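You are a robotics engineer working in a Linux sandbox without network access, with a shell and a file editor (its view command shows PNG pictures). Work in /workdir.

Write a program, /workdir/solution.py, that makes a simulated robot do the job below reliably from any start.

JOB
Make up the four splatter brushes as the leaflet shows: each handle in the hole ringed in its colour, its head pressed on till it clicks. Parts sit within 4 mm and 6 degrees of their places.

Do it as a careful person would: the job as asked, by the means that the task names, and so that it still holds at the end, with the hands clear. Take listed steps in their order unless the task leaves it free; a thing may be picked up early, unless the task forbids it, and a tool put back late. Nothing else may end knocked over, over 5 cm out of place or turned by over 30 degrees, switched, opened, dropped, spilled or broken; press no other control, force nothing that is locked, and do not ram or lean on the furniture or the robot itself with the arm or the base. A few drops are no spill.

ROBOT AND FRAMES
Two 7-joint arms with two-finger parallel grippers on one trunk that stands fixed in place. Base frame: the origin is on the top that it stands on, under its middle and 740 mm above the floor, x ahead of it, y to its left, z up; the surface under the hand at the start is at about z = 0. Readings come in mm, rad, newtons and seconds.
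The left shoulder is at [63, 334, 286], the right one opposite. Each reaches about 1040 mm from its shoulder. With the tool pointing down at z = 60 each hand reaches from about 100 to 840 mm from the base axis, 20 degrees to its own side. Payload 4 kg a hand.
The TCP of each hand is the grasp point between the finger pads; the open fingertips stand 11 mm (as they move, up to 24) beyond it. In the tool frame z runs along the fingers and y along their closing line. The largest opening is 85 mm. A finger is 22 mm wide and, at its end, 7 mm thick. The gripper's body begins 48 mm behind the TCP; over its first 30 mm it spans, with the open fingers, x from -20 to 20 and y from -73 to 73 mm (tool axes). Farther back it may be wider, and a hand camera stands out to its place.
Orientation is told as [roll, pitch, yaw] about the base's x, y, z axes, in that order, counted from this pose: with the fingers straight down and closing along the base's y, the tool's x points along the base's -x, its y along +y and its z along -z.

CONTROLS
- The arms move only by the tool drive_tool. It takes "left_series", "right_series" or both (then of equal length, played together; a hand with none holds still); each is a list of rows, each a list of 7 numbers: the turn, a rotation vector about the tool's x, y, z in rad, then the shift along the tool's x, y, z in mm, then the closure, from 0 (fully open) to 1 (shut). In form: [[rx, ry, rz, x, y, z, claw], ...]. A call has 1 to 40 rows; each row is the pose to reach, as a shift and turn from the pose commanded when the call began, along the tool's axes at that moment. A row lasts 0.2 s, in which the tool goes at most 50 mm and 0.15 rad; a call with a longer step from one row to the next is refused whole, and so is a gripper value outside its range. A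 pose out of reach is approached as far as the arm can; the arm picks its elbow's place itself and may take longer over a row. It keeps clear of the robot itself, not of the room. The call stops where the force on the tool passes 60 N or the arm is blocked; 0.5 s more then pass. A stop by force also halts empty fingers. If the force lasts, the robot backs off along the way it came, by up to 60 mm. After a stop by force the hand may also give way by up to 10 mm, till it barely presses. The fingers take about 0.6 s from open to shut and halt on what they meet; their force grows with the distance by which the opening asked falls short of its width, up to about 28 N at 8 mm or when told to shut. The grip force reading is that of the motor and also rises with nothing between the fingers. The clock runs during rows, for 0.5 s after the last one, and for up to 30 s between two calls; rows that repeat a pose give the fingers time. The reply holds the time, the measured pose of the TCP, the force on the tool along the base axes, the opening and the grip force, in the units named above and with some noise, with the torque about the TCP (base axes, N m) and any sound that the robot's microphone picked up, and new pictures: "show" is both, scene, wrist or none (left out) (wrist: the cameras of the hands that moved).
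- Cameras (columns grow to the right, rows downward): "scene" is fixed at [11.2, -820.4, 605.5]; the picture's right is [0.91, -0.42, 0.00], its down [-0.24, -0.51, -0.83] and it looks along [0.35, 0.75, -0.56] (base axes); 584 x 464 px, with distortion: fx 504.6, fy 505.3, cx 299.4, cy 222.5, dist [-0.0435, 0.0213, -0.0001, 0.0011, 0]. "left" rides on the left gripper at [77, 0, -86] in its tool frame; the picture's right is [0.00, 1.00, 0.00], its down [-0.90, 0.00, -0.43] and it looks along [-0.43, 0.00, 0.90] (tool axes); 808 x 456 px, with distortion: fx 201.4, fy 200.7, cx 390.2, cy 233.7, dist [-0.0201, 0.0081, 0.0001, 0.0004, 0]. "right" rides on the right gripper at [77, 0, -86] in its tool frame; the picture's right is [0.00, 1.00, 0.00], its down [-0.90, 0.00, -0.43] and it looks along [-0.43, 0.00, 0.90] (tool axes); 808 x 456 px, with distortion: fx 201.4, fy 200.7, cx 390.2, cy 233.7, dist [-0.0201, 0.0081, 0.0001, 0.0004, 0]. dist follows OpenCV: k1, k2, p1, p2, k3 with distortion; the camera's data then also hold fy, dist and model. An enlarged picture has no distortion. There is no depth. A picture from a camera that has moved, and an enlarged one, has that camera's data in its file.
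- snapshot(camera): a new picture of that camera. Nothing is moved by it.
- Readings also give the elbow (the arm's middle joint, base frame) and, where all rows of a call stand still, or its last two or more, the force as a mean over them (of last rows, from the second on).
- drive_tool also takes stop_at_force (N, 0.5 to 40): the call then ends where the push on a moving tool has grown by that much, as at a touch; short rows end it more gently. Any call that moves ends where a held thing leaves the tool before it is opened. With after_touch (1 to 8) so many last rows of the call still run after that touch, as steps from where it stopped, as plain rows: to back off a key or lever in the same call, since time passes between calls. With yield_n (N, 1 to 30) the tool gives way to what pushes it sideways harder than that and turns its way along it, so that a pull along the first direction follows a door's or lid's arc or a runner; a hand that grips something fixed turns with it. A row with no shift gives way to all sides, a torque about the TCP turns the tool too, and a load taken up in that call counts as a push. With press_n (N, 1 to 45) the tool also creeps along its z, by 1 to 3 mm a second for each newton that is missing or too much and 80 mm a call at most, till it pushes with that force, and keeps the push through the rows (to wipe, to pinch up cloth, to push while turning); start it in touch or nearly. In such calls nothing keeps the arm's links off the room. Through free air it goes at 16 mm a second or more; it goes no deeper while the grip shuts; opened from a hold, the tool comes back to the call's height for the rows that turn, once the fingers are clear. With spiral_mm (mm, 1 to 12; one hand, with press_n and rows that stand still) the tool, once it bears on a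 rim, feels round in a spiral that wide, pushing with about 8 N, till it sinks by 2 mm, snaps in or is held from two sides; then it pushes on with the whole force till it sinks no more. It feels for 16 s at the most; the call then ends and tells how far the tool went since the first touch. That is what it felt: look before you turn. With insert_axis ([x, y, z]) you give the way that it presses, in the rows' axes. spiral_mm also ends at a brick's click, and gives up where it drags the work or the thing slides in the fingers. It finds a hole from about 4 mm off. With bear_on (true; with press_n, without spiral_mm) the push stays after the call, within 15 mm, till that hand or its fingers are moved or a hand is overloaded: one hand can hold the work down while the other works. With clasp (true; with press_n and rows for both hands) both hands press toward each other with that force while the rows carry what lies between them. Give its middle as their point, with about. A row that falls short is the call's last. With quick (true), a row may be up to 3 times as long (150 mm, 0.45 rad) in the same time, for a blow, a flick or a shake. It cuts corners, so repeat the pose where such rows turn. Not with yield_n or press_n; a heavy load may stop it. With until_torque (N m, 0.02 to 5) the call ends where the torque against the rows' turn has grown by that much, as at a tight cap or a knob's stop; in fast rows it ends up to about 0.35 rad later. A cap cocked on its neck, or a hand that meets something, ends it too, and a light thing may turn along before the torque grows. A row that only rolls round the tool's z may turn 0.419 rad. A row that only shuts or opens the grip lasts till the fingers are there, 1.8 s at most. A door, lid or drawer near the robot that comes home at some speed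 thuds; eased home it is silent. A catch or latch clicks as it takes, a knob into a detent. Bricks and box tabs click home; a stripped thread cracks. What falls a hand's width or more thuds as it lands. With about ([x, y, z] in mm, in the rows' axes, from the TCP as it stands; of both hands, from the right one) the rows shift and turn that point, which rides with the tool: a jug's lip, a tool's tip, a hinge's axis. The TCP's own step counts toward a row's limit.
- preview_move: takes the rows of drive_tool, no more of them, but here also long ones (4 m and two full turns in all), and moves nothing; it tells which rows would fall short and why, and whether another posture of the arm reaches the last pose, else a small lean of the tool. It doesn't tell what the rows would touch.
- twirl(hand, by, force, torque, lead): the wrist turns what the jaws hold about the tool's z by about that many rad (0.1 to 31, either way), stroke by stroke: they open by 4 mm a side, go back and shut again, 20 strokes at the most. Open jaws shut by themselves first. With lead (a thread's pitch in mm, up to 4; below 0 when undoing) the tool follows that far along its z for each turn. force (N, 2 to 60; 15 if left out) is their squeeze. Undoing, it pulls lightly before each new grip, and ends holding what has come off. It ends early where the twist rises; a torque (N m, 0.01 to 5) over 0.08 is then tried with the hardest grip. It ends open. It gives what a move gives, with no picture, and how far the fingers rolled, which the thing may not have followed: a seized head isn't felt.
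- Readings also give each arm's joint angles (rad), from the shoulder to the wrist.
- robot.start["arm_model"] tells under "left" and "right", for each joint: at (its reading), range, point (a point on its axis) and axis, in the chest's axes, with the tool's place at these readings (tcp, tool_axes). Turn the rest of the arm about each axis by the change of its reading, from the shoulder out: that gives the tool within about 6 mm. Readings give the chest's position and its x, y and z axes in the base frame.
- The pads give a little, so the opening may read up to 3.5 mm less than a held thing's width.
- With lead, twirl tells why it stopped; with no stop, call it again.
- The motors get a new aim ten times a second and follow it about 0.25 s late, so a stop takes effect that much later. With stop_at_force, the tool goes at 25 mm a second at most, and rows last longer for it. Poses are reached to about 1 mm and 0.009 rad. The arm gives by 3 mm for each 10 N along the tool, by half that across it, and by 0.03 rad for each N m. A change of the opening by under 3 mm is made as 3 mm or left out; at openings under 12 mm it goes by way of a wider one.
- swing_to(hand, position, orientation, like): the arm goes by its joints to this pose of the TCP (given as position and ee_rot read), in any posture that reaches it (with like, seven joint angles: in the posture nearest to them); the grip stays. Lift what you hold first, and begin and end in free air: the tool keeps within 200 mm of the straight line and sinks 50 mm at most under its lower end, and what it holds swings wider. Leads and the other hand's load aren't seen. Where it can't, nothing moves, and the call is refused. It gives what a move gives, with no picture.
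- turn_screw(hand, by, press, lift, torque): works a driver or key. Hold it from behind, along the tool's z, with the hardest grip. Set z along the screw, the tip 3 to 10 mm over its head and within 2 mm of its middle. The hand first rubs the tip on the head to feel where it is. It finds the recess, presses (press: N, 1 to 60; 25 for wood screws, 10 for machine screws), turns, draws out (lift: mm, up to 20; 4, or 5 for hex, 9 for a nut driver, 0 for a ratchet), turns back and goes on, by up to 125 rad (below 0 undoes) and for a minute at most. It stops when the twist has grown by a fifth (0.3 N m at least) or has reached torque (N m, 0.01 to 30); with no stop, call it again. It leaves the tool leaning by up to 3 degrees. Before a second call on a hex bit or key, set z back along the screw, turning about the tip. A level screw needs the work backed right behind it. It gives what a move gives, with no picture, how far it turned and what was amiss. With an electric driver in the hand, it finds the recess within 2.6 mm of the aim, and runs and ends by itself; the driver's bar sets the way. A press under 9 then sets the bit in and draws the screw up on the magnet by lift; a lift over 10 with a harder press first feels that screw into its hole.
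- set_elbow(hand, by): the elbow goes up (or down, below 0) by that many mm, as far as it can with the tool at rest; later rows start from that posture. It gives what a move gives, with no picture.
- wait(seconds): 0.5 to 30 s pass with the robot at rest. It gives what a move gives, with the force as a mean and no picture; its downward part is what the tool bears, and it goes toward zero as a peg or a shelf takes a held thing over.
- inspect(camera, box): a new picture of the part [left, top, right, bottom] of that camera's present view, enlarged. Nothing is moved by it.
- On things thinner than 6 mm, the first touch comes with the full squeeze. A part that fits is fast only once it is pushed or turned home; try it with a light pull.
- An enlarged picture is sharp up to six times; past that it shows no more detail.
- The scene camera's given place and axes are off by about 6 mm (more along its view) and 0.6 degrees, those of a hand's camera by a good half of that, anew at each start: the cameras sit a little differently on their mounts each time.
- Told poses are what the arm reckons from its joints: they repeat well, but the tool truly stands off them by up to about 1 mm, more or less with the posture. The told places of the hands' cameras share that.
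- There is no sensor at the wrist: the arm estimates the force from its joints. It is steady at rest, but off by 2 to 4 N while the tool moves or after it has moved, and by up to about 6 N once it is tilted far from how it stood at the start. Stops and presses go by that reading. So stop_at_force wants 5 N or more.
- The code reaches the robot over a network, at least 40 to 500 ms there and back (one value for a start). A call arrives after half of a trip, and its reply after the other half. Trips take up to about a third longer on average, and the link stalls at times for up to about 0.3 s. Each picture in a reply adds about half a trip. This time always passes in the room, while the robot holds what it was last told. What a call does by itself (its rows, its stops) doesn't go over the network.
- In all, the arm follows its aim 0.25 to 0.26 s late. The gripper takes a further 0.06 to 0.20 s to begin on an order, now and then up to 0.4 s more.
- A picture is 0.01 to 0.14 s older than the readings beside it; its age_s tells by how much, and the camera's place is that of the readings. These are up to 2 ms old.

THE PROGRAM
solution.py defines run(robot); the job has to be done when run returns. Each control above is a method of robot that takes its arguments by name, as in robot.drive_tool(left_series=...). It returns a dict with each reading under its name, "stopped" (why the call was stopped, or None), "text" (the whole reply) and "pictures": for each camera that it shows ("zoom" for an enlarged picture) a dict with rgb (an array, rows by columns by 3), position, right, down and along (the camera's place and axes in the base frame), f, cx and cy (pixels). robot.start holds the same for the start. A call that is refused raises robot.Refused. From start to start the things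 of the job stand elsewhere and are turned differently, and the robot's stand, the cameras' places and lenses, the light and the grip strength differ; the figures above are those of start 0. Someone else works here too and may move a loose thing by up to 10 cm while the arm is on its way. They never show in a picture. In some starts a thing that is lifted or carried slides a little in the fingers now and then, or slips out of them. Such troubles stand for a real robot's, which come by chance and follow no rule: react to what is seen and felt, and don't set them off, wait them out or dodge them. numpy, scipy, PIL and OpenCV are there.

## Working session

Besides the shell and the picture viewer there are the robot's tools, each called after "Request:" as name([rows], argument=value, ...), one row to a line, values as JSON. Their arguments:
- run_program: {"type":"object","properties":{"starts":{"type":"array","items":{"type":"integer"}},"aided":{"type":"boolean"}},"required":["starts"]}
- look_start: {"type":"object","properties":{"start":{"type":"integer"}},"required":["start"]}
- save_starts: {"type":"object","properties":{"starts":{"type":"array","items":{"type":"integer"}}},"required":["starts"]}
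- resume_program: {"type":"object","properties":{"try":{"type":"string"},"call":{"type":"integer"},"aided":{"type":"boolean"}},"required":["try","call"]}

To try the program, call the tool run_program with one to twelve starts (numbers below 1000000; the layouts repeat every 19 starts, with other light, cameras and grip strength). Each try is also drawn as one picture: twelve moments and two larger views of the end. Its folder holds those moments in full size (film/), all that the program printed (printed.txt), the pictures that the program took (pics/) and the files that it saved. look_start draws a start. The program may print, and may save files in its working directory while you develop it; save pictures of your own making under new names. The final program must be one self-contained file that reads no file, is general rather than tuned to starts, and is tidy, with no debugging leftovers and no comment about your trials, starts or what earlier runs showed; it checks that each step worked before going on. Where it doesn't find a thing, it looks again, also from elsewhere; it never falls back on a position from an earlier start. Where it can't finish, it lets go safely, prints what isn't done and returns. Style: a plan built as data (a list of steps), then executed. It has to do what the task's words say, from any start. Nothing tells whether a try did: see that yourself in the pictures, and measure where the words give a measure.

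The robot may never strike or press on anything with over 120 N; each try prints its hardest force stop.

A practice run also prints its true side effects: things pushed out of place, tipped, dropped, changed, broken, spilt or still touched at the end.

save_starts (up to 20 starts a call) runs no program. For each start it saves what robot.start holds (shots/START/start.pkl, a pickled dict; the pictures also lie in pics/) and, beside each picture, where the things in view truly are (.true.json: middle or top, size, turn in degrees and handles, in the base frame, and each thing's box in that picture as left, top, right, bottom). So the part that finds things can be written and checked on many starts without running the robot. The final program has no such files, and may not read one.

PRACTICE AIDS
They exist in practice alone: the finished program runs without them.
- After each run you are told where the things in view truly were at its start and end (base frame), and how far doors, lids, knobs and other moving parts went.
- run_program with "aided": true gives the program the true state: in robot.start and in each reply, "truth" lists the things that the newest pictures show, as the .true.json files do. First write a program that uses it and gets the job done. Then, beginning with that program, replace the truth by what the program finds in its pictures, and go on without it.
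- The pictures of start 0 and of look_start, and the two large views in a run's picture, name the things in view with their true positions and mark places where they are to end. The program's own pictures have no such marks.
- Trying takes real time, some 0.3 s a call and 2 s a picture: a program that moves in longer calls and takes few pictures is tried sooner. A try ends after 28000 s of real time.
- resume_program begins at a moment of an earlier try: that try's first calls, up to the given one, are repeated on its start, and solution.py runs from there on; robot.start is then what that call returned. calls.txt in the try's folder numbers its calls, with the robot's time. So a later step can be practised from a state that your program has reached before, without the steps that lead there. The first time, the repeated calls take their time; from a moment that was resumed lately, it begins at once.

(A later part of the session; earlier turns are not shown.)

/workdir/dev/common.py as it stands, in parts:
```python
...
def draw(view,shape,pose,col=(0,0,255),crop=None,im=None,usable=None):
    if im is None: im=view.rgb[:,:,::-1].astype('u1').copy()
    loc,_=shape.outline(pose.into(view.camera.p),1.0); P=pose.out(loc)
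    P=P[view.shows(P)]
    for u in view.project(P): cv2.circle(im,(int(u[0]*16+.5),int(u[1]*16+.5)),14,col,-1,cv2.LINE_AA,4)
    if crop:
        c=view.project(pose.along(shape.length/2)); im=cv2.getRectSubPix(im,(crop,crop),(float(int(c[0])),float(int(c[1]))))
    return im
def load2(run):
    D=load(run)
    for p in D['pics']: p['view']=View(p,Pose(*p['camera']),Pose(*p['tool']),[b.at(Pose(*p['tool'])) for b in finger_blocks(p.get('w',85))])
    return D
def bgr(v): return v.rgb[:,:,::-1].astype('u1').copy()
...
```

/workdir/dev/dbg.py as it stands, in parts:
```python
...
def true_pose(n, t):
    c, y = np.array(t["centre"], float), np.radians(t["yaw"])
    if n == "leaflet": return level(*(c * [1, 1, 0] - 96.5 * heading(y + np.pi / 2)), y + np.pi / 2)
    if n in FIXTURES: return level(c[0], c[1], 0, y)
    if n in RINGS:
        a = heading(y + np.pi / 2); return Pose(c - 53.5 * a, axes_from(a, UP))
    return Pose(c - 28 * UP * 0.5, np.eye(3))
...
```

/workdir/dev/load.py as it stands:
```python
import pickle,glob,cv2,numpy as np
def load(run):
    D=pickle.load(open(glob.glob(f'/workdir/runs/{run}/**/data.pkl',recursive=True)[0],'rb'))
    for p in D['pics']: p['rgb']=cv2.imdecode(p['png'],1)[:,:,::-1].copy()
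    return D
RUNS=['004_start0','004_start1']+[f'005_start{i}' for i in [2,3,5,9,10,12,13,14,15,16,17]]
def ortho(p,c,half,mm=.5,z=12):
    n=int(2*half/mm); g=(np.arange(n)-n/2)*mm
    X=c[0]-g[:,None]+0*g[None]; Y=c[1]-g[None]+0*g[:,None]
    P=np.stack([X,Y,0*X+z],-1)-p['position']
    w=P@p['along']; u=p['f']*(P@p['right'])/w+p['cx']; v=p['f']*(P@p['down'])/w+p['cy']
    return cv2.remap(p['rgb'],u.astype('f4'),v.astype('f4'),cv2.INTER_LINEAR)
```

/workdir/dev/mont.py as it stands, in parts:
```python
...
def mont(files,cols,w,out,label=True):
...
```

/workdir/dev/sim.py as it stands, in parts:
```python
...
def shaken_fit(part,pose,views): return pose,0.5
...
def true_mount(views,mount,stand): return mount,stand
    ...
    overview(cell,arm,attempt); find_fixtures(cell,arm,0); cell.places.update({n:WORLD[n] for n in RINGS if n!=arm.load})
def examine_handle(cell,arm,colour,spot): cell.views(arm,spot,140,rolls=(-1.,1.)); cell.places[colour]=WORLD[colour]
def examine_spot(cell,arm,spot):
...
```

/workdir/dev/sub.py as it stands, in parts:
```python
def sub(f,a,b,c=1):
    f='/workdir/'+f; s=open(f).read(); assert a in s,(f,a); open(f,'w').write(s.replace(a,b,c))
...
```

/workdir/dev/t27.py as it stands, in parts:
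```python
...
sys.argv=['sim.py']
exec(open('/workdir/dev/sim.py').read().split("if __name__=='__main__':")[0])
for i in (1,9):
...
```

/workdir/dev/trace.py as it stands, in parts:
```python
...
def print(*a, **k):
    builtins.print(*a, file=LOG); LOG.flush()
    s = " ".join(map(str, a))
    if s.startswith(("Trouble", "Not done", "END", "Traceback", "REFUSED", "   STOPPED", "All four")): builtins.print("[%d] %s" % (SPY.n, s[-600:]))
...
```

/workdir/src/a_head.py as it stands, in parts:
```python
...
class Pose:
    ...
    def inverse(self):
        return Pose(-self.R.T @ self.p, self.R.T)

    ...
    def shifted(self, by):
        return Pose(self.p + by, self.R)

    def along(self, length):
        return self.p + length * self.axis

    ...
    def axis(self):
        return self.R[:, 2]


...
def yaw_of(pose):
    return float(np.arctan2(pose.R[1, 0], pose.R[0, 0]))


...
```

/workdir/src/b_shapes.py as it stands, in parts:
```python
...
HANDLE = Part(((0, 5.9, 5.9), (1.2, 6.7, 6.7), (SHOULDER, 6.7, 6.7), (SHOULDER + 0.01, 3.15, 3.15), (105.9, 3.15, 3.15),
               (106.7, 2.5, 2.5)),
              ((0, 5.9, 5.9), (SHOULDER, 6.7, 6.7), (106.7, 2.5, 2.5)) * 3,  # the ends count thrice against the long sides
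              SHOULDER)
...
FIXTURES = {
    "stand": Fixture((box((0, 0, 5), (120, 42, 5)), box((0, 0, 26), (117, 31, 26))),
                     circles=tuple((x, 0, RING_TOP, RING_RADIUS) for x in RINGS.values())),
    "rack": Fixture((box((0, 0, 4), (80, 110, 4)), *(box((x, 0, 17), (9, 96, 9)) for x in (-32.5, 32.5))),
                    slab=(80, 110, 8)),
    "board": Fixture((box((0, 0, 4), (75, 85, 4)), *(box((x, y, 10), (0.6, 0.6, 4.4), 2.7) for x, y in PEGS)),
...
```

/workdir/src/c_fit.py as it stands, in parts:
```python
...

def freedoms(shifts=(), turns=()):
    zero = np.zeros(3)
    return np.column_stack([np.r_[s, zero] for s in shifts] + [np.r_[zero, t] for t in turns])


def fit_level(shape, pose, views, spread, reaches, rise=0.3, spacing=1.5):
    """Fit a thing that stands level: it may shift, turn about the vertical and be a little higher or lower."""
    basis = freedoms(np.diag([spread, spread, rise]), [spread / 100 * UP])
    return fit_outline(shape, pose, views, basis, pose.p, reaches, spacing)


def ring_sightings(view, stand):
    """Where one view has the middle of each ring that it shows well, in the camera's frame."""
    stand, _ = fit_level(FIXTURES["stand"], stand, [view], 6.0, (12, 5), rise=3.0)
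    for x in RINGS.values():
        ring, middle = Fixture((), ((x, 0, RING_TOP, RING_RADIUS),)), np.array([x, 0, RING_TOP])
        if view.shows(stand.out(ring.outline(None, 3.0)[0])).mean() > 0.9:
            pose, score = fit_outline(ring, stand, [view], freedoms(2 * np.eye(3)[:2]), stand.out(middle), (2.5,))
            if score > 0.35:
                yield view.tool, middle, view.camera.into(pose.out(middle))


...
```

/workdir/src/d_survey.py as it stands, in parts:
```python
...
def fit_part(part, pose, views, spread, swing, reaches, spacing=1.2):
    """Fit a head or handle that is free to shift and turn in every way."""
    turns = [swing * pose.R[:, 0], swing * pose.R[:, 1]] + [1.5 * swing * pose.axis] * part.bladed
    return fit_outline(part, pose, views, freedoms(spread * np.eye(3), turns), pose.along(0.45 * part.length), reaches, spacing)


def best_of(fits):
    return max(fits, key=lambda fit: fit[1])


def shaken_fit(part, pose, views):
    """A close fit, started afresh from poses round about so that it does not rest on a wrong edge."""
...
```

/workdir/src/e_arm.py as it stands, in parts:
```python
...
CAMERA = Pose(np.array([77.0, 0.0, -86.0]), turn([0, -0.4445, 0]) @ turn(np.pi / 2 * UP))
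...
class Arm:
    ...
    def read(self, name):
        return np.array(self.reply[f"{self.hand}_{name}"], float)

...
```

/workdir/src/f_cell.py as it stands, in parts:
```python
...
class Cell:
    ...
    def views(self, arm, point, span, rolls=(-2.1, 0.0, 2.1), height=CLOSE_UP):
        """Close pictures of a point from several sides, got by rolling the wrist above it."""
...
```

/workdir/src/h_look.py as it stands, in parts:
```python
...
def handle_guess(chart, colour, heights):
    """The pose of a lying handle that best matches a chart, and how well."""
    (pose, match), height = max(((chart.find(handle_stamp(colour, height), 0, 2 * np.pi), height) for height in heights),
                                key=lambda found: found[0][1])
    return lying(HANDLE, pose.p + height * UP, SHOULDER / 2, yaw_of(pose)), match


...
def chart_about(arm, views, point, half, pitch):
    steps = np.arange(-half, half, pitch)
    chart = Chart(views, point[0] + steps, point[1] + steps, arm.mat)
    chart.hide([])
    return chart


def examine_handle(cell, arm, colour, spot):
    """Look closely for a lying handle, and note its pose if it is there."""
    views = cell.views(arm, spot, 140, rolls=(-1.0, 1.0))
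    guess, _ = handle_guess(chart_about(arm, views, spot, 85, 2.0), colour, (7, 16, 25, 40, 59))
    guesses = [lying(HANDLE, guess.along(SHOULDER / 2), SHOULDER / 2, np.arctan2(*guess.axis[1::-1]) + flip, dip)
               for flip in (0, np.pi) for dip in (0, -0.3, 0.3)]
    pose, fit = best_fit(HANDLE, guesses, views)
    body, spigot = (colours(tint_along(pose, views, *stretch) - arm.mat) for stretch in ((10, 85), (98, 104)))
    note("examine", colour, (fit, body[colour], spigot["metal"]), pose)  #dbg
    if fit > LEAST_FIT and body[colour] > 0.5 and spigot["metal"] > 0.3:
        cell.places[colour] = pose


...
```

Request:
run_program(starts=[65,70,71,72,73,74,75], aided=true)

```text
start 65: the program ran to its end; ended at 1401 s after 540 calls; force stops 0; side effects: none; picture: runs/037_start65/film.png
truly, at the start (base frame, mm): brush stand middle [273.0, -45.0, 26.0], turned 179.0 degrees; red brush handle middle [402.0, 205.0, 25.0], turned 157.0 degrees; blue brush handle middle [306.0, 245.0, 25.0], turned 157.0 degrees; black brush handle middle [450.0, 184.0, 25.0], turned 157.0 degrees; yellow brush handle middle [354.0, 225.0, 25.0], turned 157.0 degrees; flat brush head middle [306.0, -311.0, 15.0], turned 130.0 degrees; stencil brush head middle [433.0, -172.0, 9.0], turned 146.0 degrees; fan brush head middle [412.0, -291.0, 15.0], turned 152.0 degrees; round brush head middle [213.0, -366.0, 7.0], turned -18.0 degrees; brush leaflet middle [572.0, -169.0, 133.0], turned -88.0 degrees; brush head board middle [342.0, -305.0, 9.0], turned -91.0 degrees; handle board middle [377.0, 215.0, 13.0], turned -113.0 degrees
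truly, at the end (base frame, mm): brush stand middle [273.0, -45.0, 26.0], turned 179.0 degrees; red brush handle middle [363.0, -47.0, 74.0], turned -120.0 degrees; blue brush handle middle [303.0, -45.0, 74.0], turned -6.0 degrees; black brush handle middle [244.0, -45.0, 74.0], turned 40.0 degrees; yellow brush handle middle [184.0, -43.0, 74.0], turned 33.0 degrees; flat brush head middle [363.0, -47.0, 143.0], turned 179.0 degrees; stencil brush head middle [303.0, -45.0, 141.0], turned -88.0 degrees; fan brush head middle [244.0, -45.0, 143.0], turned 179.0 degrees; round brush head middle [184.0, -44.0, 145.0], turned -170.0 degrees
[540] All four brushes are made up.
[540] END 540 calls 146 pics 1401.3 s; cpu 97

start 70: the program ran to its end; ended at 1588 s after 591 calls; force stops 0; side effects: none; picture: runs/037_start70/film.png
truly, at the start (base frame, mm): brush stand middle [300.0, -151.0, 26.0], turned 29.0 degrees; red brush handle middle [314.0, 161.0, 25.0], turned -179.0 degrees; blue brush handle middle [210.0, 160.0, 25.0], turned -179.0 degrees; black brush handle middle [366.0, 161.0, 25.0], turned -179.0 degrees; yellow brush handle middle [262.0, 160.0, 25.0], turned -179.0 degrees; flat brush head middle [376.0, -371.0, 7.0], turned -11.0 degrees; stencil brush head middle [290.0, -402.0, 17.0], turned -67.0 degrees; fan brush head middle [319.0, -350.0, 15.0], turned -29.0 degrees; round brush head middle [272.0, -299.0, 15.0], turned 60.0 degrees; brush leaflet middle [564.0, -67.0, 133.0], turned -89.0 degrees; brush head board middle [258.0, -354.0, 9.0], turned -93.0 degrees; handle board middle [288.0, 160.0, 13.0], turned -89.0 degrees
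truly, at the end (base frame, mm): brush stand middle [300.0, -151.0, 26.0], turned 29.0 degrees; red brush handle middle [221.0, -195.0, 74.0], turned -138.0 degrees; blue brush handle middle [274.0, -166.0, 74.0], turned -138.0 degrees; black brush handle middle [326.0, -137.0, 74.0], turned -135.0 degrees; yellow brush handle middle [379.0, -108.0, 74.0], turned -114.0 degrees; flat brush head middle [221.0, -195.0, 143.0], turned -152.0 degrees; stencil brush head middle [274.0, -166.0, 141.0], turned 10.0 degrees; fan brush head middle [326.0, -137.0, 144.0], turned 29.0 degrees; round brush head middle [379.0, -108.0, 145.0], turned 119.0 degrees
[273]    STOPPED 273 drive_tool stopped in row 7 (right hand): the held thing left the tool; the commanded pose is now the measured one
[273] Trouble while trying to press the flat head onto the red handle: the right hand was stopped: stopped in row 7 (right hand): the held thing left the tool; the commanded pose is now the measured one
[343]    STOPPED 343 swing_to stopped (right hand): the held thing left the tool; the commanded pose is now the measured one
[343] Trouble while trying to press the stencil head onto the blue handle: the swing was stopped: stopped (right hand): the held thing left the tool; the commanded pose is now the measured one
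[591] All four brushes are made up.
[591] END 591 calls 148 pics 1588.2 s; cpu 104

start 71: the program ran to its end; ended at 1331 s after 521 calls; force stops 0; side effects: none; picture: runs/037_start71/film.png
truly, at the start (base frame, mm): brush stand middle [301.0, -20.0, 26.0], turned -115.0 degrees; red brush handle middle [371.0, 243.0, 25.0], turned 162.0 degrees; blue brush handle middle [273.0, 276.0, 25.0], turned 162.0 degrees; black brush handle middle [421.0, 227.0, 25.0], turned 162.0 degrees; yellow brush handle middle [322.0, 260.0, 25.0], turned 162.0 degrees; flat brush head middle [457.0, -318.0, 15.0], turned -69.0 degrees; stencil brush head middle [387.0, -375.0, 15.0], turned -58.0 degrees; fan brush head middle [324.0, -224.0, 11.0], turned 68.0 degrees; round brush head middle [307.0, -310.0, 13.0], turned 57.0 degrees; handle board middle [346.0, 251.0, 13.0], turned -108.0 degrees; brush leaflet middle [640.0, -138.0, 133.0], turned -95.0 degrees; brush head board middle [398.0, -295.0, 9.0], turned -103.0 degrees
truly, at the end (base frame, mm): brush stand middle [301.0, -20.0, 26.0], turned -115.0 degrees; red brush handle middle [338.0, 62.0, 74.0], turned -122.0 degrees; blue brush handle middle [313.0, 7.0, 74.0], turned 107.0 degrees; black brush handle middle [288.0, -47.0, 74.0], turned 12.0 degrees; yellow brush handle middle [263.0, -102.0, 74.0], turned 14.0 degrees; flat brush head middle [338.0, 62.0, 143.0], turned 65.0 degrees; stencil brush head middle [313.0, 7.0, 141.0], turned -47.0 degrees; fan brush head middle [288.0, -47.0, 143.0], turned -114.0 degrees; round brush head middle [263.0, -102.0, 145.0], turned 24.0 degrees
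[521] All four brushes are made up.
[521] END 521 calls 125 pics 1331.2 s; cpu 87

start 72: the program ran to its end; ended at 1580 s after 550 calls; force stops 0; side effects: none; picture: runs/037_start72/film.png
truly, at the start (base frame, mm): brush stand middle [292.0, 42.0, 26.0], turned -146.0 degrees; red brush handle middle [411.0, 301.0, 25.0], turned 173.0 degrees; blue brush handle middle [307.0, 314.0, 25.0], turned 173.0 degrees; black brush handle middle [462.0, 294.0, 25.0], turned 173.0 degrees; yellow brush handle middle [359.0, 307.0, 25.0], turned 173.0 degrees; flat brush head middle [471.0, -172.0, 7.0], turned 58.0 degrees; stencil brush head middle [381.0, -278.0, 17.0], turned -38.0 degrees; fan brush head middle [280.0, -296.0, 11.0], turned -128.0 degrees; round brush head middle [322.0, -265.0, 15.0], turned -109.0 degrees; brush leaflet middle [618.0, -52.0, 133.0], turned -87.0 degrees; handle board middle [384.0, 304.0, 13.0], turned -97.0 degrees; brush head board middle [381.0, -299.0, 9.0], turned -80.0 degrees
truly, at the end (base frame, mm): brush stand middle [292.0, 42.0, 26.0], turned -146.0 degrees; red brush handle middle [366.0, 92.0, 74.0], turned -134.0 degrees; blue brush handle middle [316.0, 59.0, 74.0], turned 26.0 degrees; black brush handle middle [267.0, 25.0, 74.0], turned 28.0 degrees; yellow brush handle middle [217.0, -8.0, 74.0], turned 48.0 degrees; flat brush head middle [366.0, 92.0, 143.0], turned -146.0 degrees; stencil brush head middle [316.0, 59.0, 141.0], turned -86.0 degrees; fan brush head middle [267.0, 25.0, 143.0], turned -146.0 degrees; round brush head middle [217.0, -9.0, 145.0], turned -53.0 degrees; pink silk middle [113.0, 759.0, 17.0], its own corners [[139.0, 821.0, 0.0], [152.0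, 691.0, 0.0], [43.0, 659.0, 0.0], [47.0, 872.0, 2.0]], 43% lying open
[19] Trouble while trying to calibrate the right camera: the stand's rings are not in view
[105] Trouble while trying to stand the blue handle in its hole: the blue handle is no longer where it was
[550] All four brushes are made up.
[550] END 550 calls 141 pics 1580.0 s; cpu 96

start 73: the program ran to its end; ended at 1365 s after 510 calls; force stops 0; side effects: none; picture: runs/037_start73/film.png
truly, at the start (base frame, mm): brush stand middle [405.0, -55.0, 26.0], turned -45.0 degrees; red brush handle middle [419.0, 214.0, 25.0], turned -177.0 degrees; blue brush handle middle [315.0, 208.0, 25.0], turned -177.0 degrees; black brush handle middle [471.0, 217.0, 25.0], turned -177.0 degrees; yellow brush handle middle [367.0, 211.0, 25.0], turned -177.0 degrees; flat brush head middle [299.0, -347.0, 15.0], turned 150.0 degrees; stencil brush head middle [287.0, -283.0, 14.0], turned 131.0 degrees; fan brush head middle [380.0, -273.0, 15.0], turned 158.0 degrees; round brush head middle [466.0, -359.0, 12.0], turned -37.0 degrees; handle board middle [393.0, 212.0, 13.0], turned -87.0 degrees; brush head board middle [378.0, -300.0, 9.0], turned -90.0 degrees; brush leaflet middle [637.0, -90.0, 133.0], turned -91.0 degrees
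truly, at the end (base frame, mm): brush stand middle [405.0, -55.0, 26.0], turned -45.0 degrees; red brush handle middle [341.0, 8.0, 74.0], turned -139.0 degrees; blue brush handle middle [384.0, -34.0, 74.0], turned 35.0 degrees; black brush handle middle [426.0, -76.0, 74.0], turned -145.0 degrees; yellow brush handle middle [469.0, -119.0, 74.0], turned 35.0 degrees; flat brush head middle [341.0, 8.0, 143.0], turned 136.0 degrees; stencil brush head middle [384.0, -34.0, 141.0], turned 57.0 degrees; fan brush head middle [426.0, -76.0, 143.0], turned -45.0 degrees; round brush head middle [469.0, -119.0, 145.0], turned 21.0 degrees
[216] REFUSED swing_to it found no way there; nothing moved {'hand': array('right', dtype='<U5'), 'position': array([ 471.48, -492.82,  114.39]), 'orientation': array([-0.  ,  1.04,  1.29]), 'like': array([ 0.37,  0.93,  0.28,  1.7 ,  0.75,  1.19, -2.52])} from [ 0.15  0.72 -0.55  2.16  0.77  1.21 -0.31] [296.0, -344.6, 95.6]
[351]    STOPPED 351 swing_to stopped (right hand): the held thing left the tool; the commanded pose is now the measured one
[351] Trouble while trying to press the fan head onto the black handle: the swing was stopped: stopped (right hand): the held thing left the tool; the commanded pose is now the measured one
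[509] All four brushes are made up.
[509] END 509 calls 131 pics 1364.9 s; cpu 88

start 74: the program ran to its end; ended at 1307 s after 473 calls; force stops 0; side effects: none; picture: runs/037_start74/film.png
truly, at the start (base frame, mm): brush stand middle [382.0, -104.0, 26.0], turned -98.0 degrees; red brush handle middle [364.0, 192.0, 25.0], turned 168.0 degrees; blue brush handle middle [262.0, 215.0, 25.0], turned 168.0 degrees; black brush handle middle [415.0, 181.0, 25.0], turned 168.0 degrees; yellow brush handle middle [313.0, 203.0, 25.0], turned 168.0 degrees; flat brush head middle [318.0, -370.0, 15.0], turned 101.0 degrees; stencil brush head middle [413.0, -438.0, 16.0], turned -39.0 degrees; fan brush head middle [433.0, -277.0, 7.0], turned 5.0 degrees; round brush head middle [397.0, -350.0, 16.0], turned -69.0 degrees; brush leaflet middle [613.0, -110.0, 133.0], turned -92.0 degrees; brush head board middle [319.0, -380.0, 9.0], turned -77.0 degrees; handle board middle [338.0, 198.0, 13.0], turned -102.0 degrees
truly, at the end (base frame, mm): brush stand middle [382.0, -104.0, 26.0], turned -98.0 degrees; red brush handle middle [395.0, -16.0, 74.0], turned -103.0 degrees; blue brush handle middle [386.0, -75.0, 74.0], turned -17.0 degrees; black brush handle middle [378.0, -134.0, 74.0], turned -19.0 degrees; yellow brush handle middle [369.0, -193.0, 74.0], turned -14.0 degrees; flat brush head middle [395.0, -16.0, 143.0], turned 82.0 degrees; stencil brush head middle [386.0, -75.0, 141.0], turned -31.0 degrees; fan brush head middle [378.0, -134.0, 143.0], turned -99.0 degrees; round brush head middle [369.0, -193.0, 145.0], turned -79.0 degrees; pink silk middle [113.0, 659.0, 17.0], its own corners [[139.0, 721.0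, 0.0], [152.0, 591.0, 0.0], [43.0, 559.0, 0.0], [47.0, 772.0, 2.0]], 43% lying open
[473] All four brushes are made up.
[473] END 473 calls 122 pics 1306.5 s; cpu 77

start 75: the program ran to its end; ended at 1504 s after 585 calls; force stops 0; side effects: none; picture: runs/037_start75/film.png
truly, at the start (base frame, mm): brush stand middle [337.0, -56.0, 26.0], turned 45.0 degrees; red brush handle middle [416.0, 251.0, 25.0], turned 174.0 degrees; blue brush handle middle [312.0, 263.0, 25.0], turned 174.0 degrees; black brush handle middle [467.0, 246.0, 25.0], turned 174.0 degrees; yellow brush handle middle [364.0, 257.0, 25.0], turned 174.0 degrees; flat brush head middle [442.0, -391.0, 7.0], turned 88.0 degrees; stencil brush head middle [245.0, -311.0, 9.0], turned -93.0 degrees; fan brush head middle [490.0, -294.0, 11.0], turned 122.0 degrees; round brush head middle [341.0, -309.0, 15.0], turned -149.0 degrees; brush leaflet middle [645.0, 47.0, 133.0], turned -86.0 degrees; brush head board middle [391.0, -288.0, 9.0], turned -90.0 degrees; handle board middle [389.0, 254.0, 13.0], turned -96.0 degrees
truly, at the end (base frame, mm): brush stand middle [337.0, -56.0, 26.0], turned 45.0 degrees; red brush handle middle [273.0, -120.0, 74.0], turned -143.0 degrees; blue brush handle middle [316.0, -77.0, 74.0], turned -141.0 degrees; black brush handle middle [358.0, -35.0, 74.0], turned -142.0 degrees; yellow brush handle middle [401.0, 7.0, 74.0], turned -123.0 degrees; flat brush head middle [273.0, -120.0, 144.0], turned 44.0 degrees; stencil brush head middle [316.0, -77.0, 142.0], turned 157.0 degrees; fan brush head middle [358.0, -35.0, 143.0], turned -135.0 degrees; round brush head middle [401.0, 7.0, 145.0], turned 147.0 degrees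; pink silk middle [113.0, 709.0, 17.0], its own corners [[138.0, 771.0, 0.0], [152.0, 641.0, 0.0], [43.0, 609.0, 0.0], [46.0, 822.0, 2.0]], 43% lying open
[277]    STOPPED 277 drive_tool stopped in row 8 (right hand): the held thing left the tool; the commanded pose is now the measured one
[277] Trouble while trying to press the stencil head onto the blue handle: the right hand was stopped: stopped in row 8 (right hand): the held thing left the tool; the commanded pose is now the measured one
[392]    STOPPED 392 drive_tool stopped in row 4 (right hand): the held thing left the tool; the commanded pose is now the measured one
[392] Trouble while trying to press the fan head onto the black handle: the right hand was stopped: stopped in row 4 (right hand): the held thing left the tool; the commanded pose is now the measured one
[585] All four brushes are made up.
[585] END 585 calls 149 pics 1504.3 s; cpu 107
```

```bash
cd /workdir && head -32 runs/037_start72/log.txt | cut -c1-220; cd dev; cat > t30.py <<'EOF'
from common import *
D=load2('037_start72'); P=D['pics']
for n in D['notes'][:14]: print(n['tag'],n['name'],n['values'],n['pose'][0],np.degrees(yaw_of(Pose(*n['pose']))),n['pic'])
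mont([bgr(p['view']) for p in P[:12]],3,520,'/tmp/a.png')
EOF
python t30.py
```

```text
Trouble while trying to calibrate the right camera: the stand's rings are not in view
[38 p14 105s] calibrated stand 0.0 at [291.1  41.7   0.1] tilt 0.0 yaw -146.3 err [-0.9 -0.3] true tilt 0 yaw -146.0
[58 p22 161s] calibrated stand 0.0 at [291.   41.6   0.2] tilt 0.0 yaw -146.2 err [-1.  -0.4] true tilt 0 yaw -146.0
[65 p25 175s] follow stand [0.53 0.58 0.93] at [290.9  41.1   0.9] tilt 0.0 yaw -146.2 err [-1.1 -0.9] true tilt 0 yaw -146.0
[70 p27 196s] examine red [0.57 1.   1.  ] at [410.2 300.1  24.9] tilt 90.2 yaw -7.3 err [-0.8 -0.9 -0.1] true tilt 90 yaw 173.0
[74 p28 207s] pregrasp red [ 0.54  1.    0.4  45.    0.28  0.   -0.26] at [410.8 300.3  24.9] tilt 90.2 yaw -7.1 err [-0.2 -0.7 -0.1] true tilt 90 yaw 173.0
[76 p28 212s] shut red [13.9 -0.6 -0.3  0.9] at [410.8 300.3  24.9] tilt 90.2 yaw -7.1 err [-0.2 -0.7 -0.1] true tilt 90 yaw 173.0
[82 p29 226s] gauge red [ 0.88 -0.7   0.26  2.48 -1.92] at [365.   91.6 131.2] tilt 2.0 yaw -33.7 err [ 0.  -0.4  0.2] true tilt 1 yaw -134.0
   slide 84 [  0.02  -0.61 -43.49] left [ 0.02 -0.41 -2.59] [ 0.36 -0.3   0.11] [-1.1  1.3  7.5]
[84 p29 232s] insert red [-0.41 -1.1   1.3   7.5 ] at [365.6  91.6  73.5] tilt 0.5 yaw -33.8 err [-0.4 -0.4  0.5] true tilt 1 yaw -134.0
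   slide 88 [ 0.  0. 25.] left [-0.5 -0.2 -1.1] [0. 0. 0.] [-1.   0.6  0.7]
[97 p32 264s] upright red 0.31 at [365.5  92.2  74.2] tilt 0.5 yaw -33.7 err [-0.5 -0.8  0.2] true tilt 0 yaw -134.0
[101 p34 276s] examine blue [0.35 1.   1.  ] at [313.  312.9  34.7] tilt 93.9 yaw -9.9 err [ 6.  -1.1  9.7] true tilt 90 yaw 173.0
[105 p35 288s] pregrasp blue [ 0.14  1.    0.   45.   -0.57  0.06  0.9 ] at [312.6 312.   34.7] tilt 93.9 yaw -9.5 err [ 5.6 -2.   9.7] true tilt 90 yaw 173.0
Trouble while trying to stand the blue handle in its hole: the blue handle is no longer where it was
[116 p38 320s] follow stand [0.57 0.57 1.38] at [290.8  40.4   0.1] tilt 0.0 yaw -146.3 err [-1.2 -1.6] true tilt 0 yaw -146.0
[122 p40 342s] examine blue [0.45 1.   1.  ] at [306.8 313.5  24.9] tilt 90.1 yaw -7.2 err [-0.2 -0.5 -0.1] true tilt 90 yaw 173.0
[127 p41 354s] pregrasp blue [ 0.49  1.    1.25 45.    0.7   0.04 -0.2 ] at [307.5 313.6  24.9] tilt 90.1 yaw -7.2 err [ 0.5 -0.4 -0.1] true tilt 90 yaw 173.0
[129 p41 359s] shut blue [13.9 -0.3  0.2 -0.3] at [307.5 313.6  24.9] tilt 90.1 yaw -7.2 err [-0.5 -0.4 -0.1] true tilt 90 yaw 173.0
[135 p42 377s] gauge blue [ 0.81 -1.14  0.24  1.27 -1.42] at [315.7  59.1 131.8] tilt 1.6 yaw 123.9 err [-0.3  0.1 -0.2] true tilt 0 yaw 26.0
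   slide 137 [  0.88  -0.02 -43.34] left [-0.02 -0.12 -2.64] [-0.23  0.33  0.03] [-0.5  0.8  6.1]
[137 p42 383s] insert blue [-0.36 -0.5   0.8   6.1 ] at [316.5  59.3  73.6] tilt 0.4 yaw 123.9 err [-0.5  0.3  0.6] true tilt 1 yaw 26.0
[149 p45 414s] upright blue 0.25 at [316.   58.4  73.7] tilt 0.4 yaw 123.8 err [-0.   0.4 -0.3] true tilt 0 yaw 26.0
[153 p47 426s] examine black [0.41 1.   1.  ] at [462.2 293.9  24.5] tilt 89.2 yaw -7.0 err [ 0.2 -0.1 -0.5] true tilt 90 yaw 173.0
[158 p48 444s] pregrasp black [ 0.51  1.    0.4  45.    0.36 -0.    0.09] at [462.6 293.7  24.5] tilt 89.2 yaw -7.0 err [ 0.6 -0.3 -0.5] true tilt 90 yaw 173.0
[160 p48 449s] shut black [13.9 -0.3  0.5 -0.2] at [462.6 293.7  24.5] tilt 89.2 yaw -7.0 err [-0.4 -0.3 -0.5] true tilt 90 yaw 173.0
[166 p49 467s] gauge black [ 0.76  0.01  0.23  0.11 -0.11] at [265.8  25.8 131.9] tilt 0.3 yaw 123.9 err [-0.2  0.8 -0.1] true tilt 1 yaw 29.0
   slide 168 [  0.39  -0.83 -43.21] left [ 0.29 -0.63 -2.81] [ 0.02 -0.17 -0.11] [-0.1 -0.1  5. ]
[168 p49 473s] insert black [-0.19 -0.1  -0.1   5.  ] at [266.5  26.4  73.7] tilt 0.2 yaw 124.0 err [0.5 0.4 0.7] true tilt 1 yaw 29.0
[180 p52 504s] upright black 0.31 at [265.8  25.2  73.8] tilt 0.4 yaw 123.9 err [-0.2  0.2 -0.2] true tilt 0 yaw 28.0
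[185 p54 517s] examine yellow [0.47 1.   1.  ] at [359.9 307.   25.4] tilt 88.7 yaw -7.0 err [-0.1  0.   0.4] true tilt 90 yaw 173.0
[189 p55 534s] pregrasp yellow [ 0.56  1.    0.4  45.    0.22 -0.14  0.43] at [359.9 306.6  25.3] tilt 88.7 yaw -7.1 err [-0.1 -0.4  0.3] true tilt 90 yaw 173.0
fixture leaflet 0.8726054430007935 [511. -50.   0.] 2.864788975654118 1
fixture stand 0.4715754985809326 [283.01  39.85   0.11] -145.87810834727162 1
fixture rack 0.8610052466392517 [375.39 301.95   0.06] 82.53708320311318 1
fixture board 0.8408114910125732 [ 371.48 -299.49    0.05] 99.30906086198854 1
fixture leaflet 0.8688772916793823 [514. -59.   0.] 2.864788975654118 9
fixture stand 0.43075454235076904 [283.04  41.54   0.12] -146.50765115964708 9
fixture rack 0.8539138436317444 [375.22 302.74   0.  ] 82.47585725019555 9
fixture board 0.843635082244873 [ 372.86 -298.16    0.06] 99.25114893355502 9
calibrated stand 0 [291.06  41.66   0.14] -146.31342940357464 14
fixture leaflet 0.8858324885368347 [523. -59.   0.] 2.864788975654118 17
fixture stand 0.47118934988975525 [291.74  43.76   0.15] -145.93752572742912 17
fixture rack 0.8725824356079102 [384.9  303.48   0.34] 82.54771789684014 17
fixture board 0.8703656792640686 [ 381.35 -298.77    0.02] 99.43805957435745 17
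calibrated stand 0 [291.04  41.63   0.17] -146.1561107351682 22
```

View /tmp/a.png

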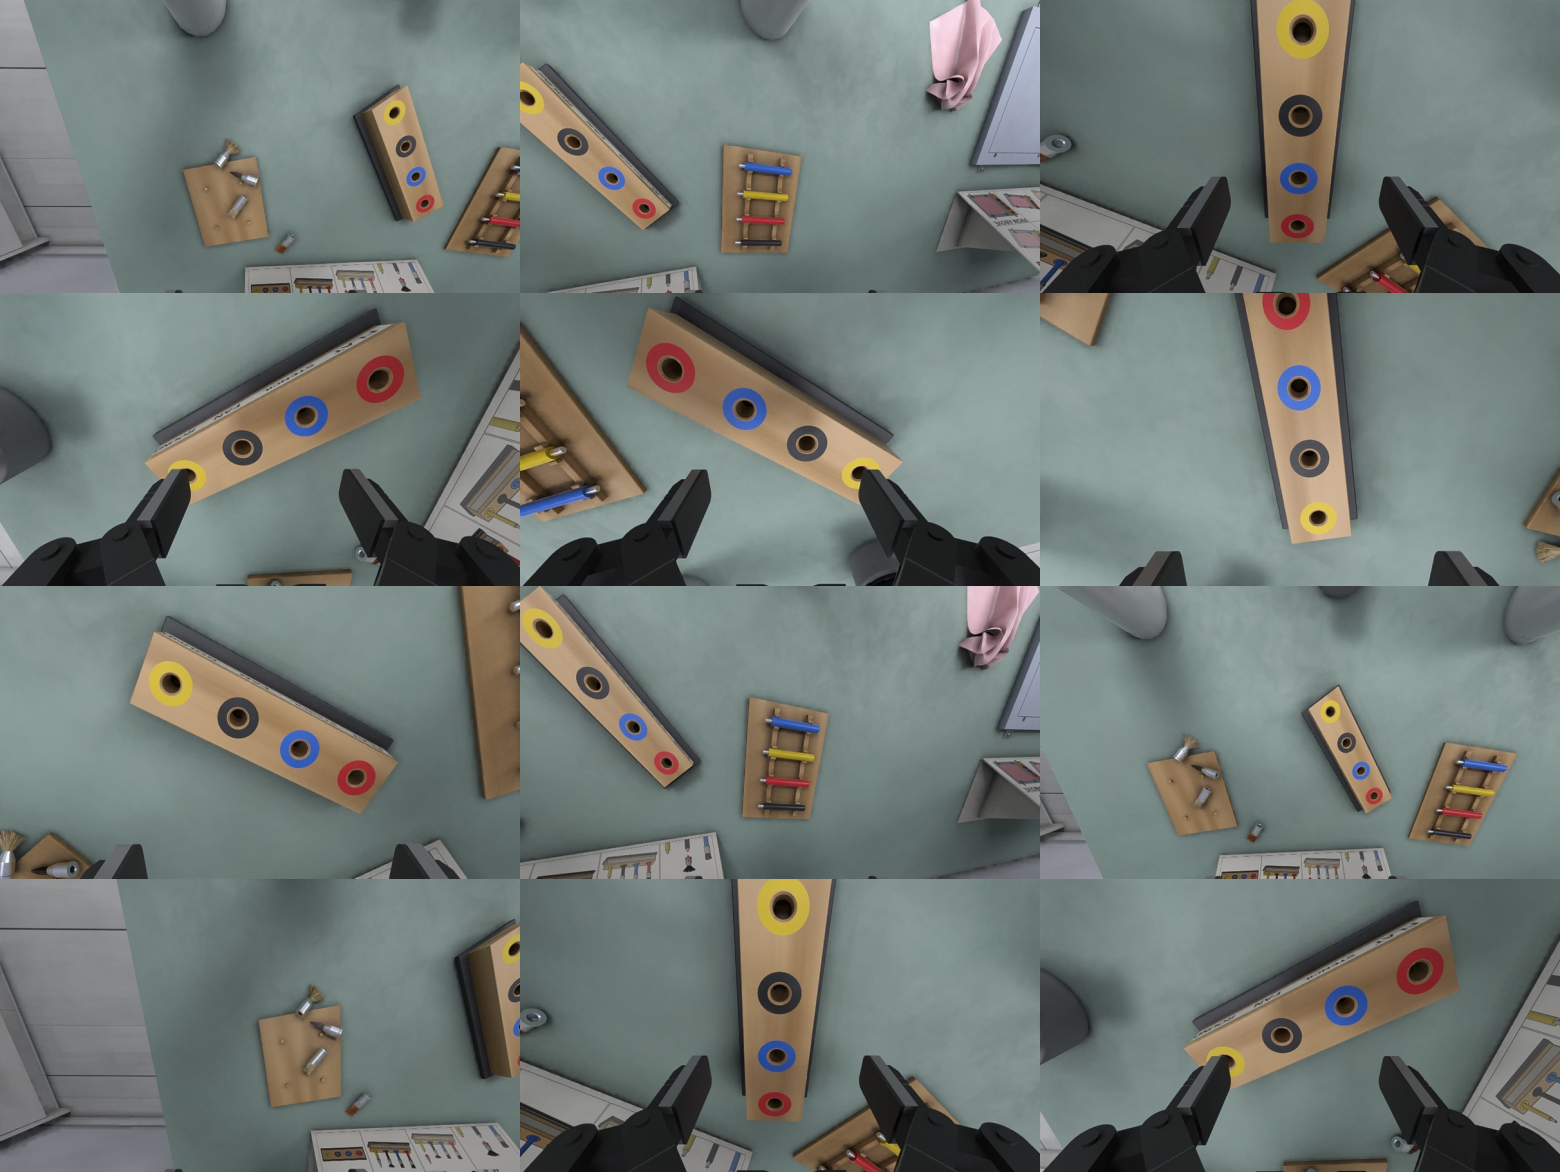

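```bash
cd /workdir/dev; cat > t30.py <<'EOF'
from common import *
D=load2('037_start72'); P=D['pics']
st=Pose(*D['notes'][1]['pose'])
for k in (20,60,100):
    m=P[k]['view'].tool.inverse()@P[k]['view'].camera; d=CAMERA.inverse()@m; print(P[k]['hand'],d.p,np.degrees(Rotation.from_matrix(d.R).as_rotvec()))
for p in P[2:7]:
    v=p['view']
    out=[]
    for sh in ((0,0),(9,0),(-9,0),(0,9),(0,-9)):
        s,f=fit_level(FIXTURES['stand'],st.shifted(np.r_[sh,0]),[v],6.0,(12,5),rise=3.0); out.append('%s %.2f'%(np.round(s.p-st.p),f))
    print(*out,len(list(ring_sightings(v,st))))
V=[p['view'] for p in P[33:35]]; T=P[34]['truth']; tp=true_pose('blue',T['blue'])
print([np.round(v.camera.p) for v in V])
print(shaken_fit(HANDLE,tp,V)[1], fit_part(HANDLE,tp,V,2,0.08,(3,))[1])
import types
spot=tp.along(50); arm=types.SimpleNamespace(mat=P[34]['mat'])
ch=chart_about(arm,V,spot,85,2.0)
for h in (7,16,25,40,59):
    g,m=handle_guess(ch,'blue',(h,)); print(h,g.along(53)-tp.along(53),np.degrees(np.arctan2(*g.axis[1::-1])),m)
mont([draw(v,HANDLE,tp) for v in V],2,780,'/tmp/a.png')
EOF
python t30.py
```

```text
left [-0.  0.  0.] [0. 0. 0.]
right [-2.87  3.05  4.3 ] [-0.41  0.25  0.17]
right [-2.87  3.05  4.3 ] [-0.41  0.25  0.17]
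[ 3. -0.  1.] 0.76 [ 3. -0.  1.] 0.76 [ 3. -0.  1.] 0.76 [ 3. -0.  1.] 0.76 [ 3. -0.  1.] 0.76 3
[1. 1. 0.] 0.10 [10.  8.  2.] 0.70 [-15.  -2.   2.] 0.10 [10.  8.  2.] 0.70 [ -7. -18.   2.] 0.16 0
[3. 7. 1.] 0.14 [13. -2.  2.] 0.77 [-12.  -2.  -0.] 0.13 [7. 9. 2.] 0.14 [ 3. -5. -0.] 0.11 0
[ 1. 10.  1.] 0.15 [14.  4.  1.] 0.81 [-19.  -3.   1.] 0.13 [ 0. 10.  0.] 0.15 [ -7. -10.   1.] 0.08 0
[3. 6. 1.] 0.74 [3. 6. 1.] 0.74 [-5.  3.  1.] 0.11 [3. 6. 1.] 0.74 [ 3. -8.  2.] 0.14 4
[array([393., 244., 172.]), array([398., 372., 174.])]
0.3717836881521008 0.3717836881521008
7 [-11.52   2.55 -18.  ] -99.30420321547545 0.8979829549789429
16 [-5.52  0.55 -9.  ] -99.30420321547545 0.9253555536270142
25 [-1.39 -1.47  0.  ] -97.8718087276484 0.9994292259216309
40 [ 8.61 -1.47 15.  ] -97.8718087276484 0.9778754711151123
59 [18.75 -5.49 34.  ] -96.43941423982133 0.8546198010444641
```

View /tmp/a.png

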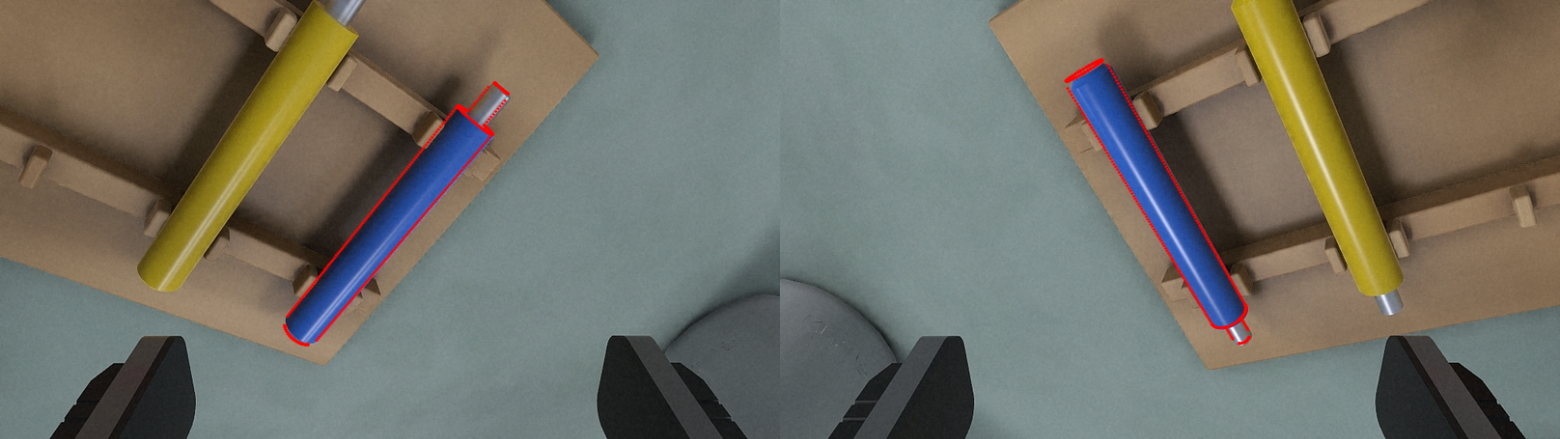

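```bash
cd /workdir && cat > /tmp/e1.py <<'EOF'
exec(open('/workdir/dev/sub.py').read())
sub('src/h_look.py','views = cell.views(arm, spot, 140, rolls=(-1.0, 1.0))','views = cell.views(arm, spot, 140)')
sub('src/c_fit.py','''    stand, _ = fit_level(FIXTURES["stand"], stand, [view], 6.0, (12, 5), rise=3.0)
''','''    stand, _ = best_of(fit_level(FIXTURES["stand"], stand.shifted(shift), [view], 5.0, (10, 5), rise=3.0)
                       for shift in itertools.product(*2 * [(-16, -8, 0, 8, 16)], [0]))
''')
sub('src/d_survey.py','''def best_of(fits):
    return max(fits, key=lambda fit: fit[1])


''','')
sub('src/c_fit.py','def freedoms(','''def best_of(fits):
    return max(fits, key=lambda fit: fit[1])


def freedoms(''')
sub('dev/sim.py','cell.views(arm,spot,140,rolls=(-1.,1.))','cell.views(arm,spot,140)')
EOF
python /tmp/e1.py; cd dev; cat > t31.py <<'EOF'
from common import *
D=load2('037_start72'); P=D['pics']
st=Pose(*D['notes'][1]['pose']); t=time.time()
m,s=true_mount([p['view'] for p in P[2:7]],CAMERA,st); print((CAMERA.inverse()@m).p,s.p,time.time()-t)
EOF
OMP_NUM_THREADS=1 python t31.py; cat > moved.py <<'EOF'
import pickle,glob,sys,numpy as np
for d in sorted(glob.glob('/workdir/runs/'+sys.argv[1])):
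    f=glob.glob(d+'/**/data.pkl',recursive=True)
    if not f: continue
    P=pickle.load(open(f[0],'rb'))['pics']; out=[]
    first={}
    for k,p in enumerate(P):
        for n,t in p.get('truth',{}).items():
            c=np.array(t['centre'])
            if n not in first: first[n]=c
            elif first[n] is not None and np.linalg.norm(c-first[n])>4:
                tool=p['tool'][0]
                if np.linalg.norm(c-tool)>70: out.append('%s p%d %s->%s tool %s'%(n,k,first[n],c,np.round(tool)))
                first[n]=None
    print(d.split('/')[-1],*out,sep='\n    ')
EOF
python moved.py '03[4-7]_*'
```

```text
[-2.35  3.14  4.46] [291.05  41.78   0.13] 2.8734140396118164
034_start1
    stencil p116 [ 252. -232.   17.]->[ 295. -152.   17.] tool [ 350. -230.  401.]
    leaflet p143 [549.  13. 133.]->[543.  14. 133.] tool [ 511. -335.   79.]
034_start10
    round p109 [372. -91.   7.]->[ 365. -101.    7.] tool [ 400. -380.  380.]
034_start12
034_start2
    flat p73 [ 384. -228.   13.]->[ 544. -305.    7.] tool [ 470. -330.  350.]
034_start7
    flat p82 [ 354. -213.    9.]->[ 345. -210.    8.] tool [ 470. -330.  350.]
034_start9
036_start58
    flat p65 [198. -88.  10.]->[ 450. -280.    7.] tool [ 400. -380.  381.]
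036_start62
    fan p89 [ 425. -330.   13.]->[ 431. -329.    8.] tool [ 401. -380.  380.]
036_start63
036_start65
    stencil p78 [ 433. -172.    9.]->[ 444. -331.    9.] tool [ 401. -380.  380.]
    fan p78 [ 412. -291.   15.]->[ 420. -297.   16.] tool [ 401. -380.  380.]
036_start68
036_start9
    stencil p52 [ 187. -181.   14.]->[ 118. -162.    9.] tool [ 211. -226.   85.]
037_start65
037_start70
    stencil p90 [ 290. -402.   17.]->[ 375. -481.    9.] tool [ 470. -330.  350.]
037_start71
037_start72
037_start73
    fan p90 [ 380. -273.   15.]->[ 477. -480.    7.] tool [ 400. -380.  380.]
037_start74
037_start75
    stencil p75 [ 245. -311.    9.]->[ 261. -270.    9.] tool [ 401. -380.  380.]
    fan p103 [ 490. -294.   11.]->[ 479. -289.   16.] tool [ 470. -330.  350.]
```

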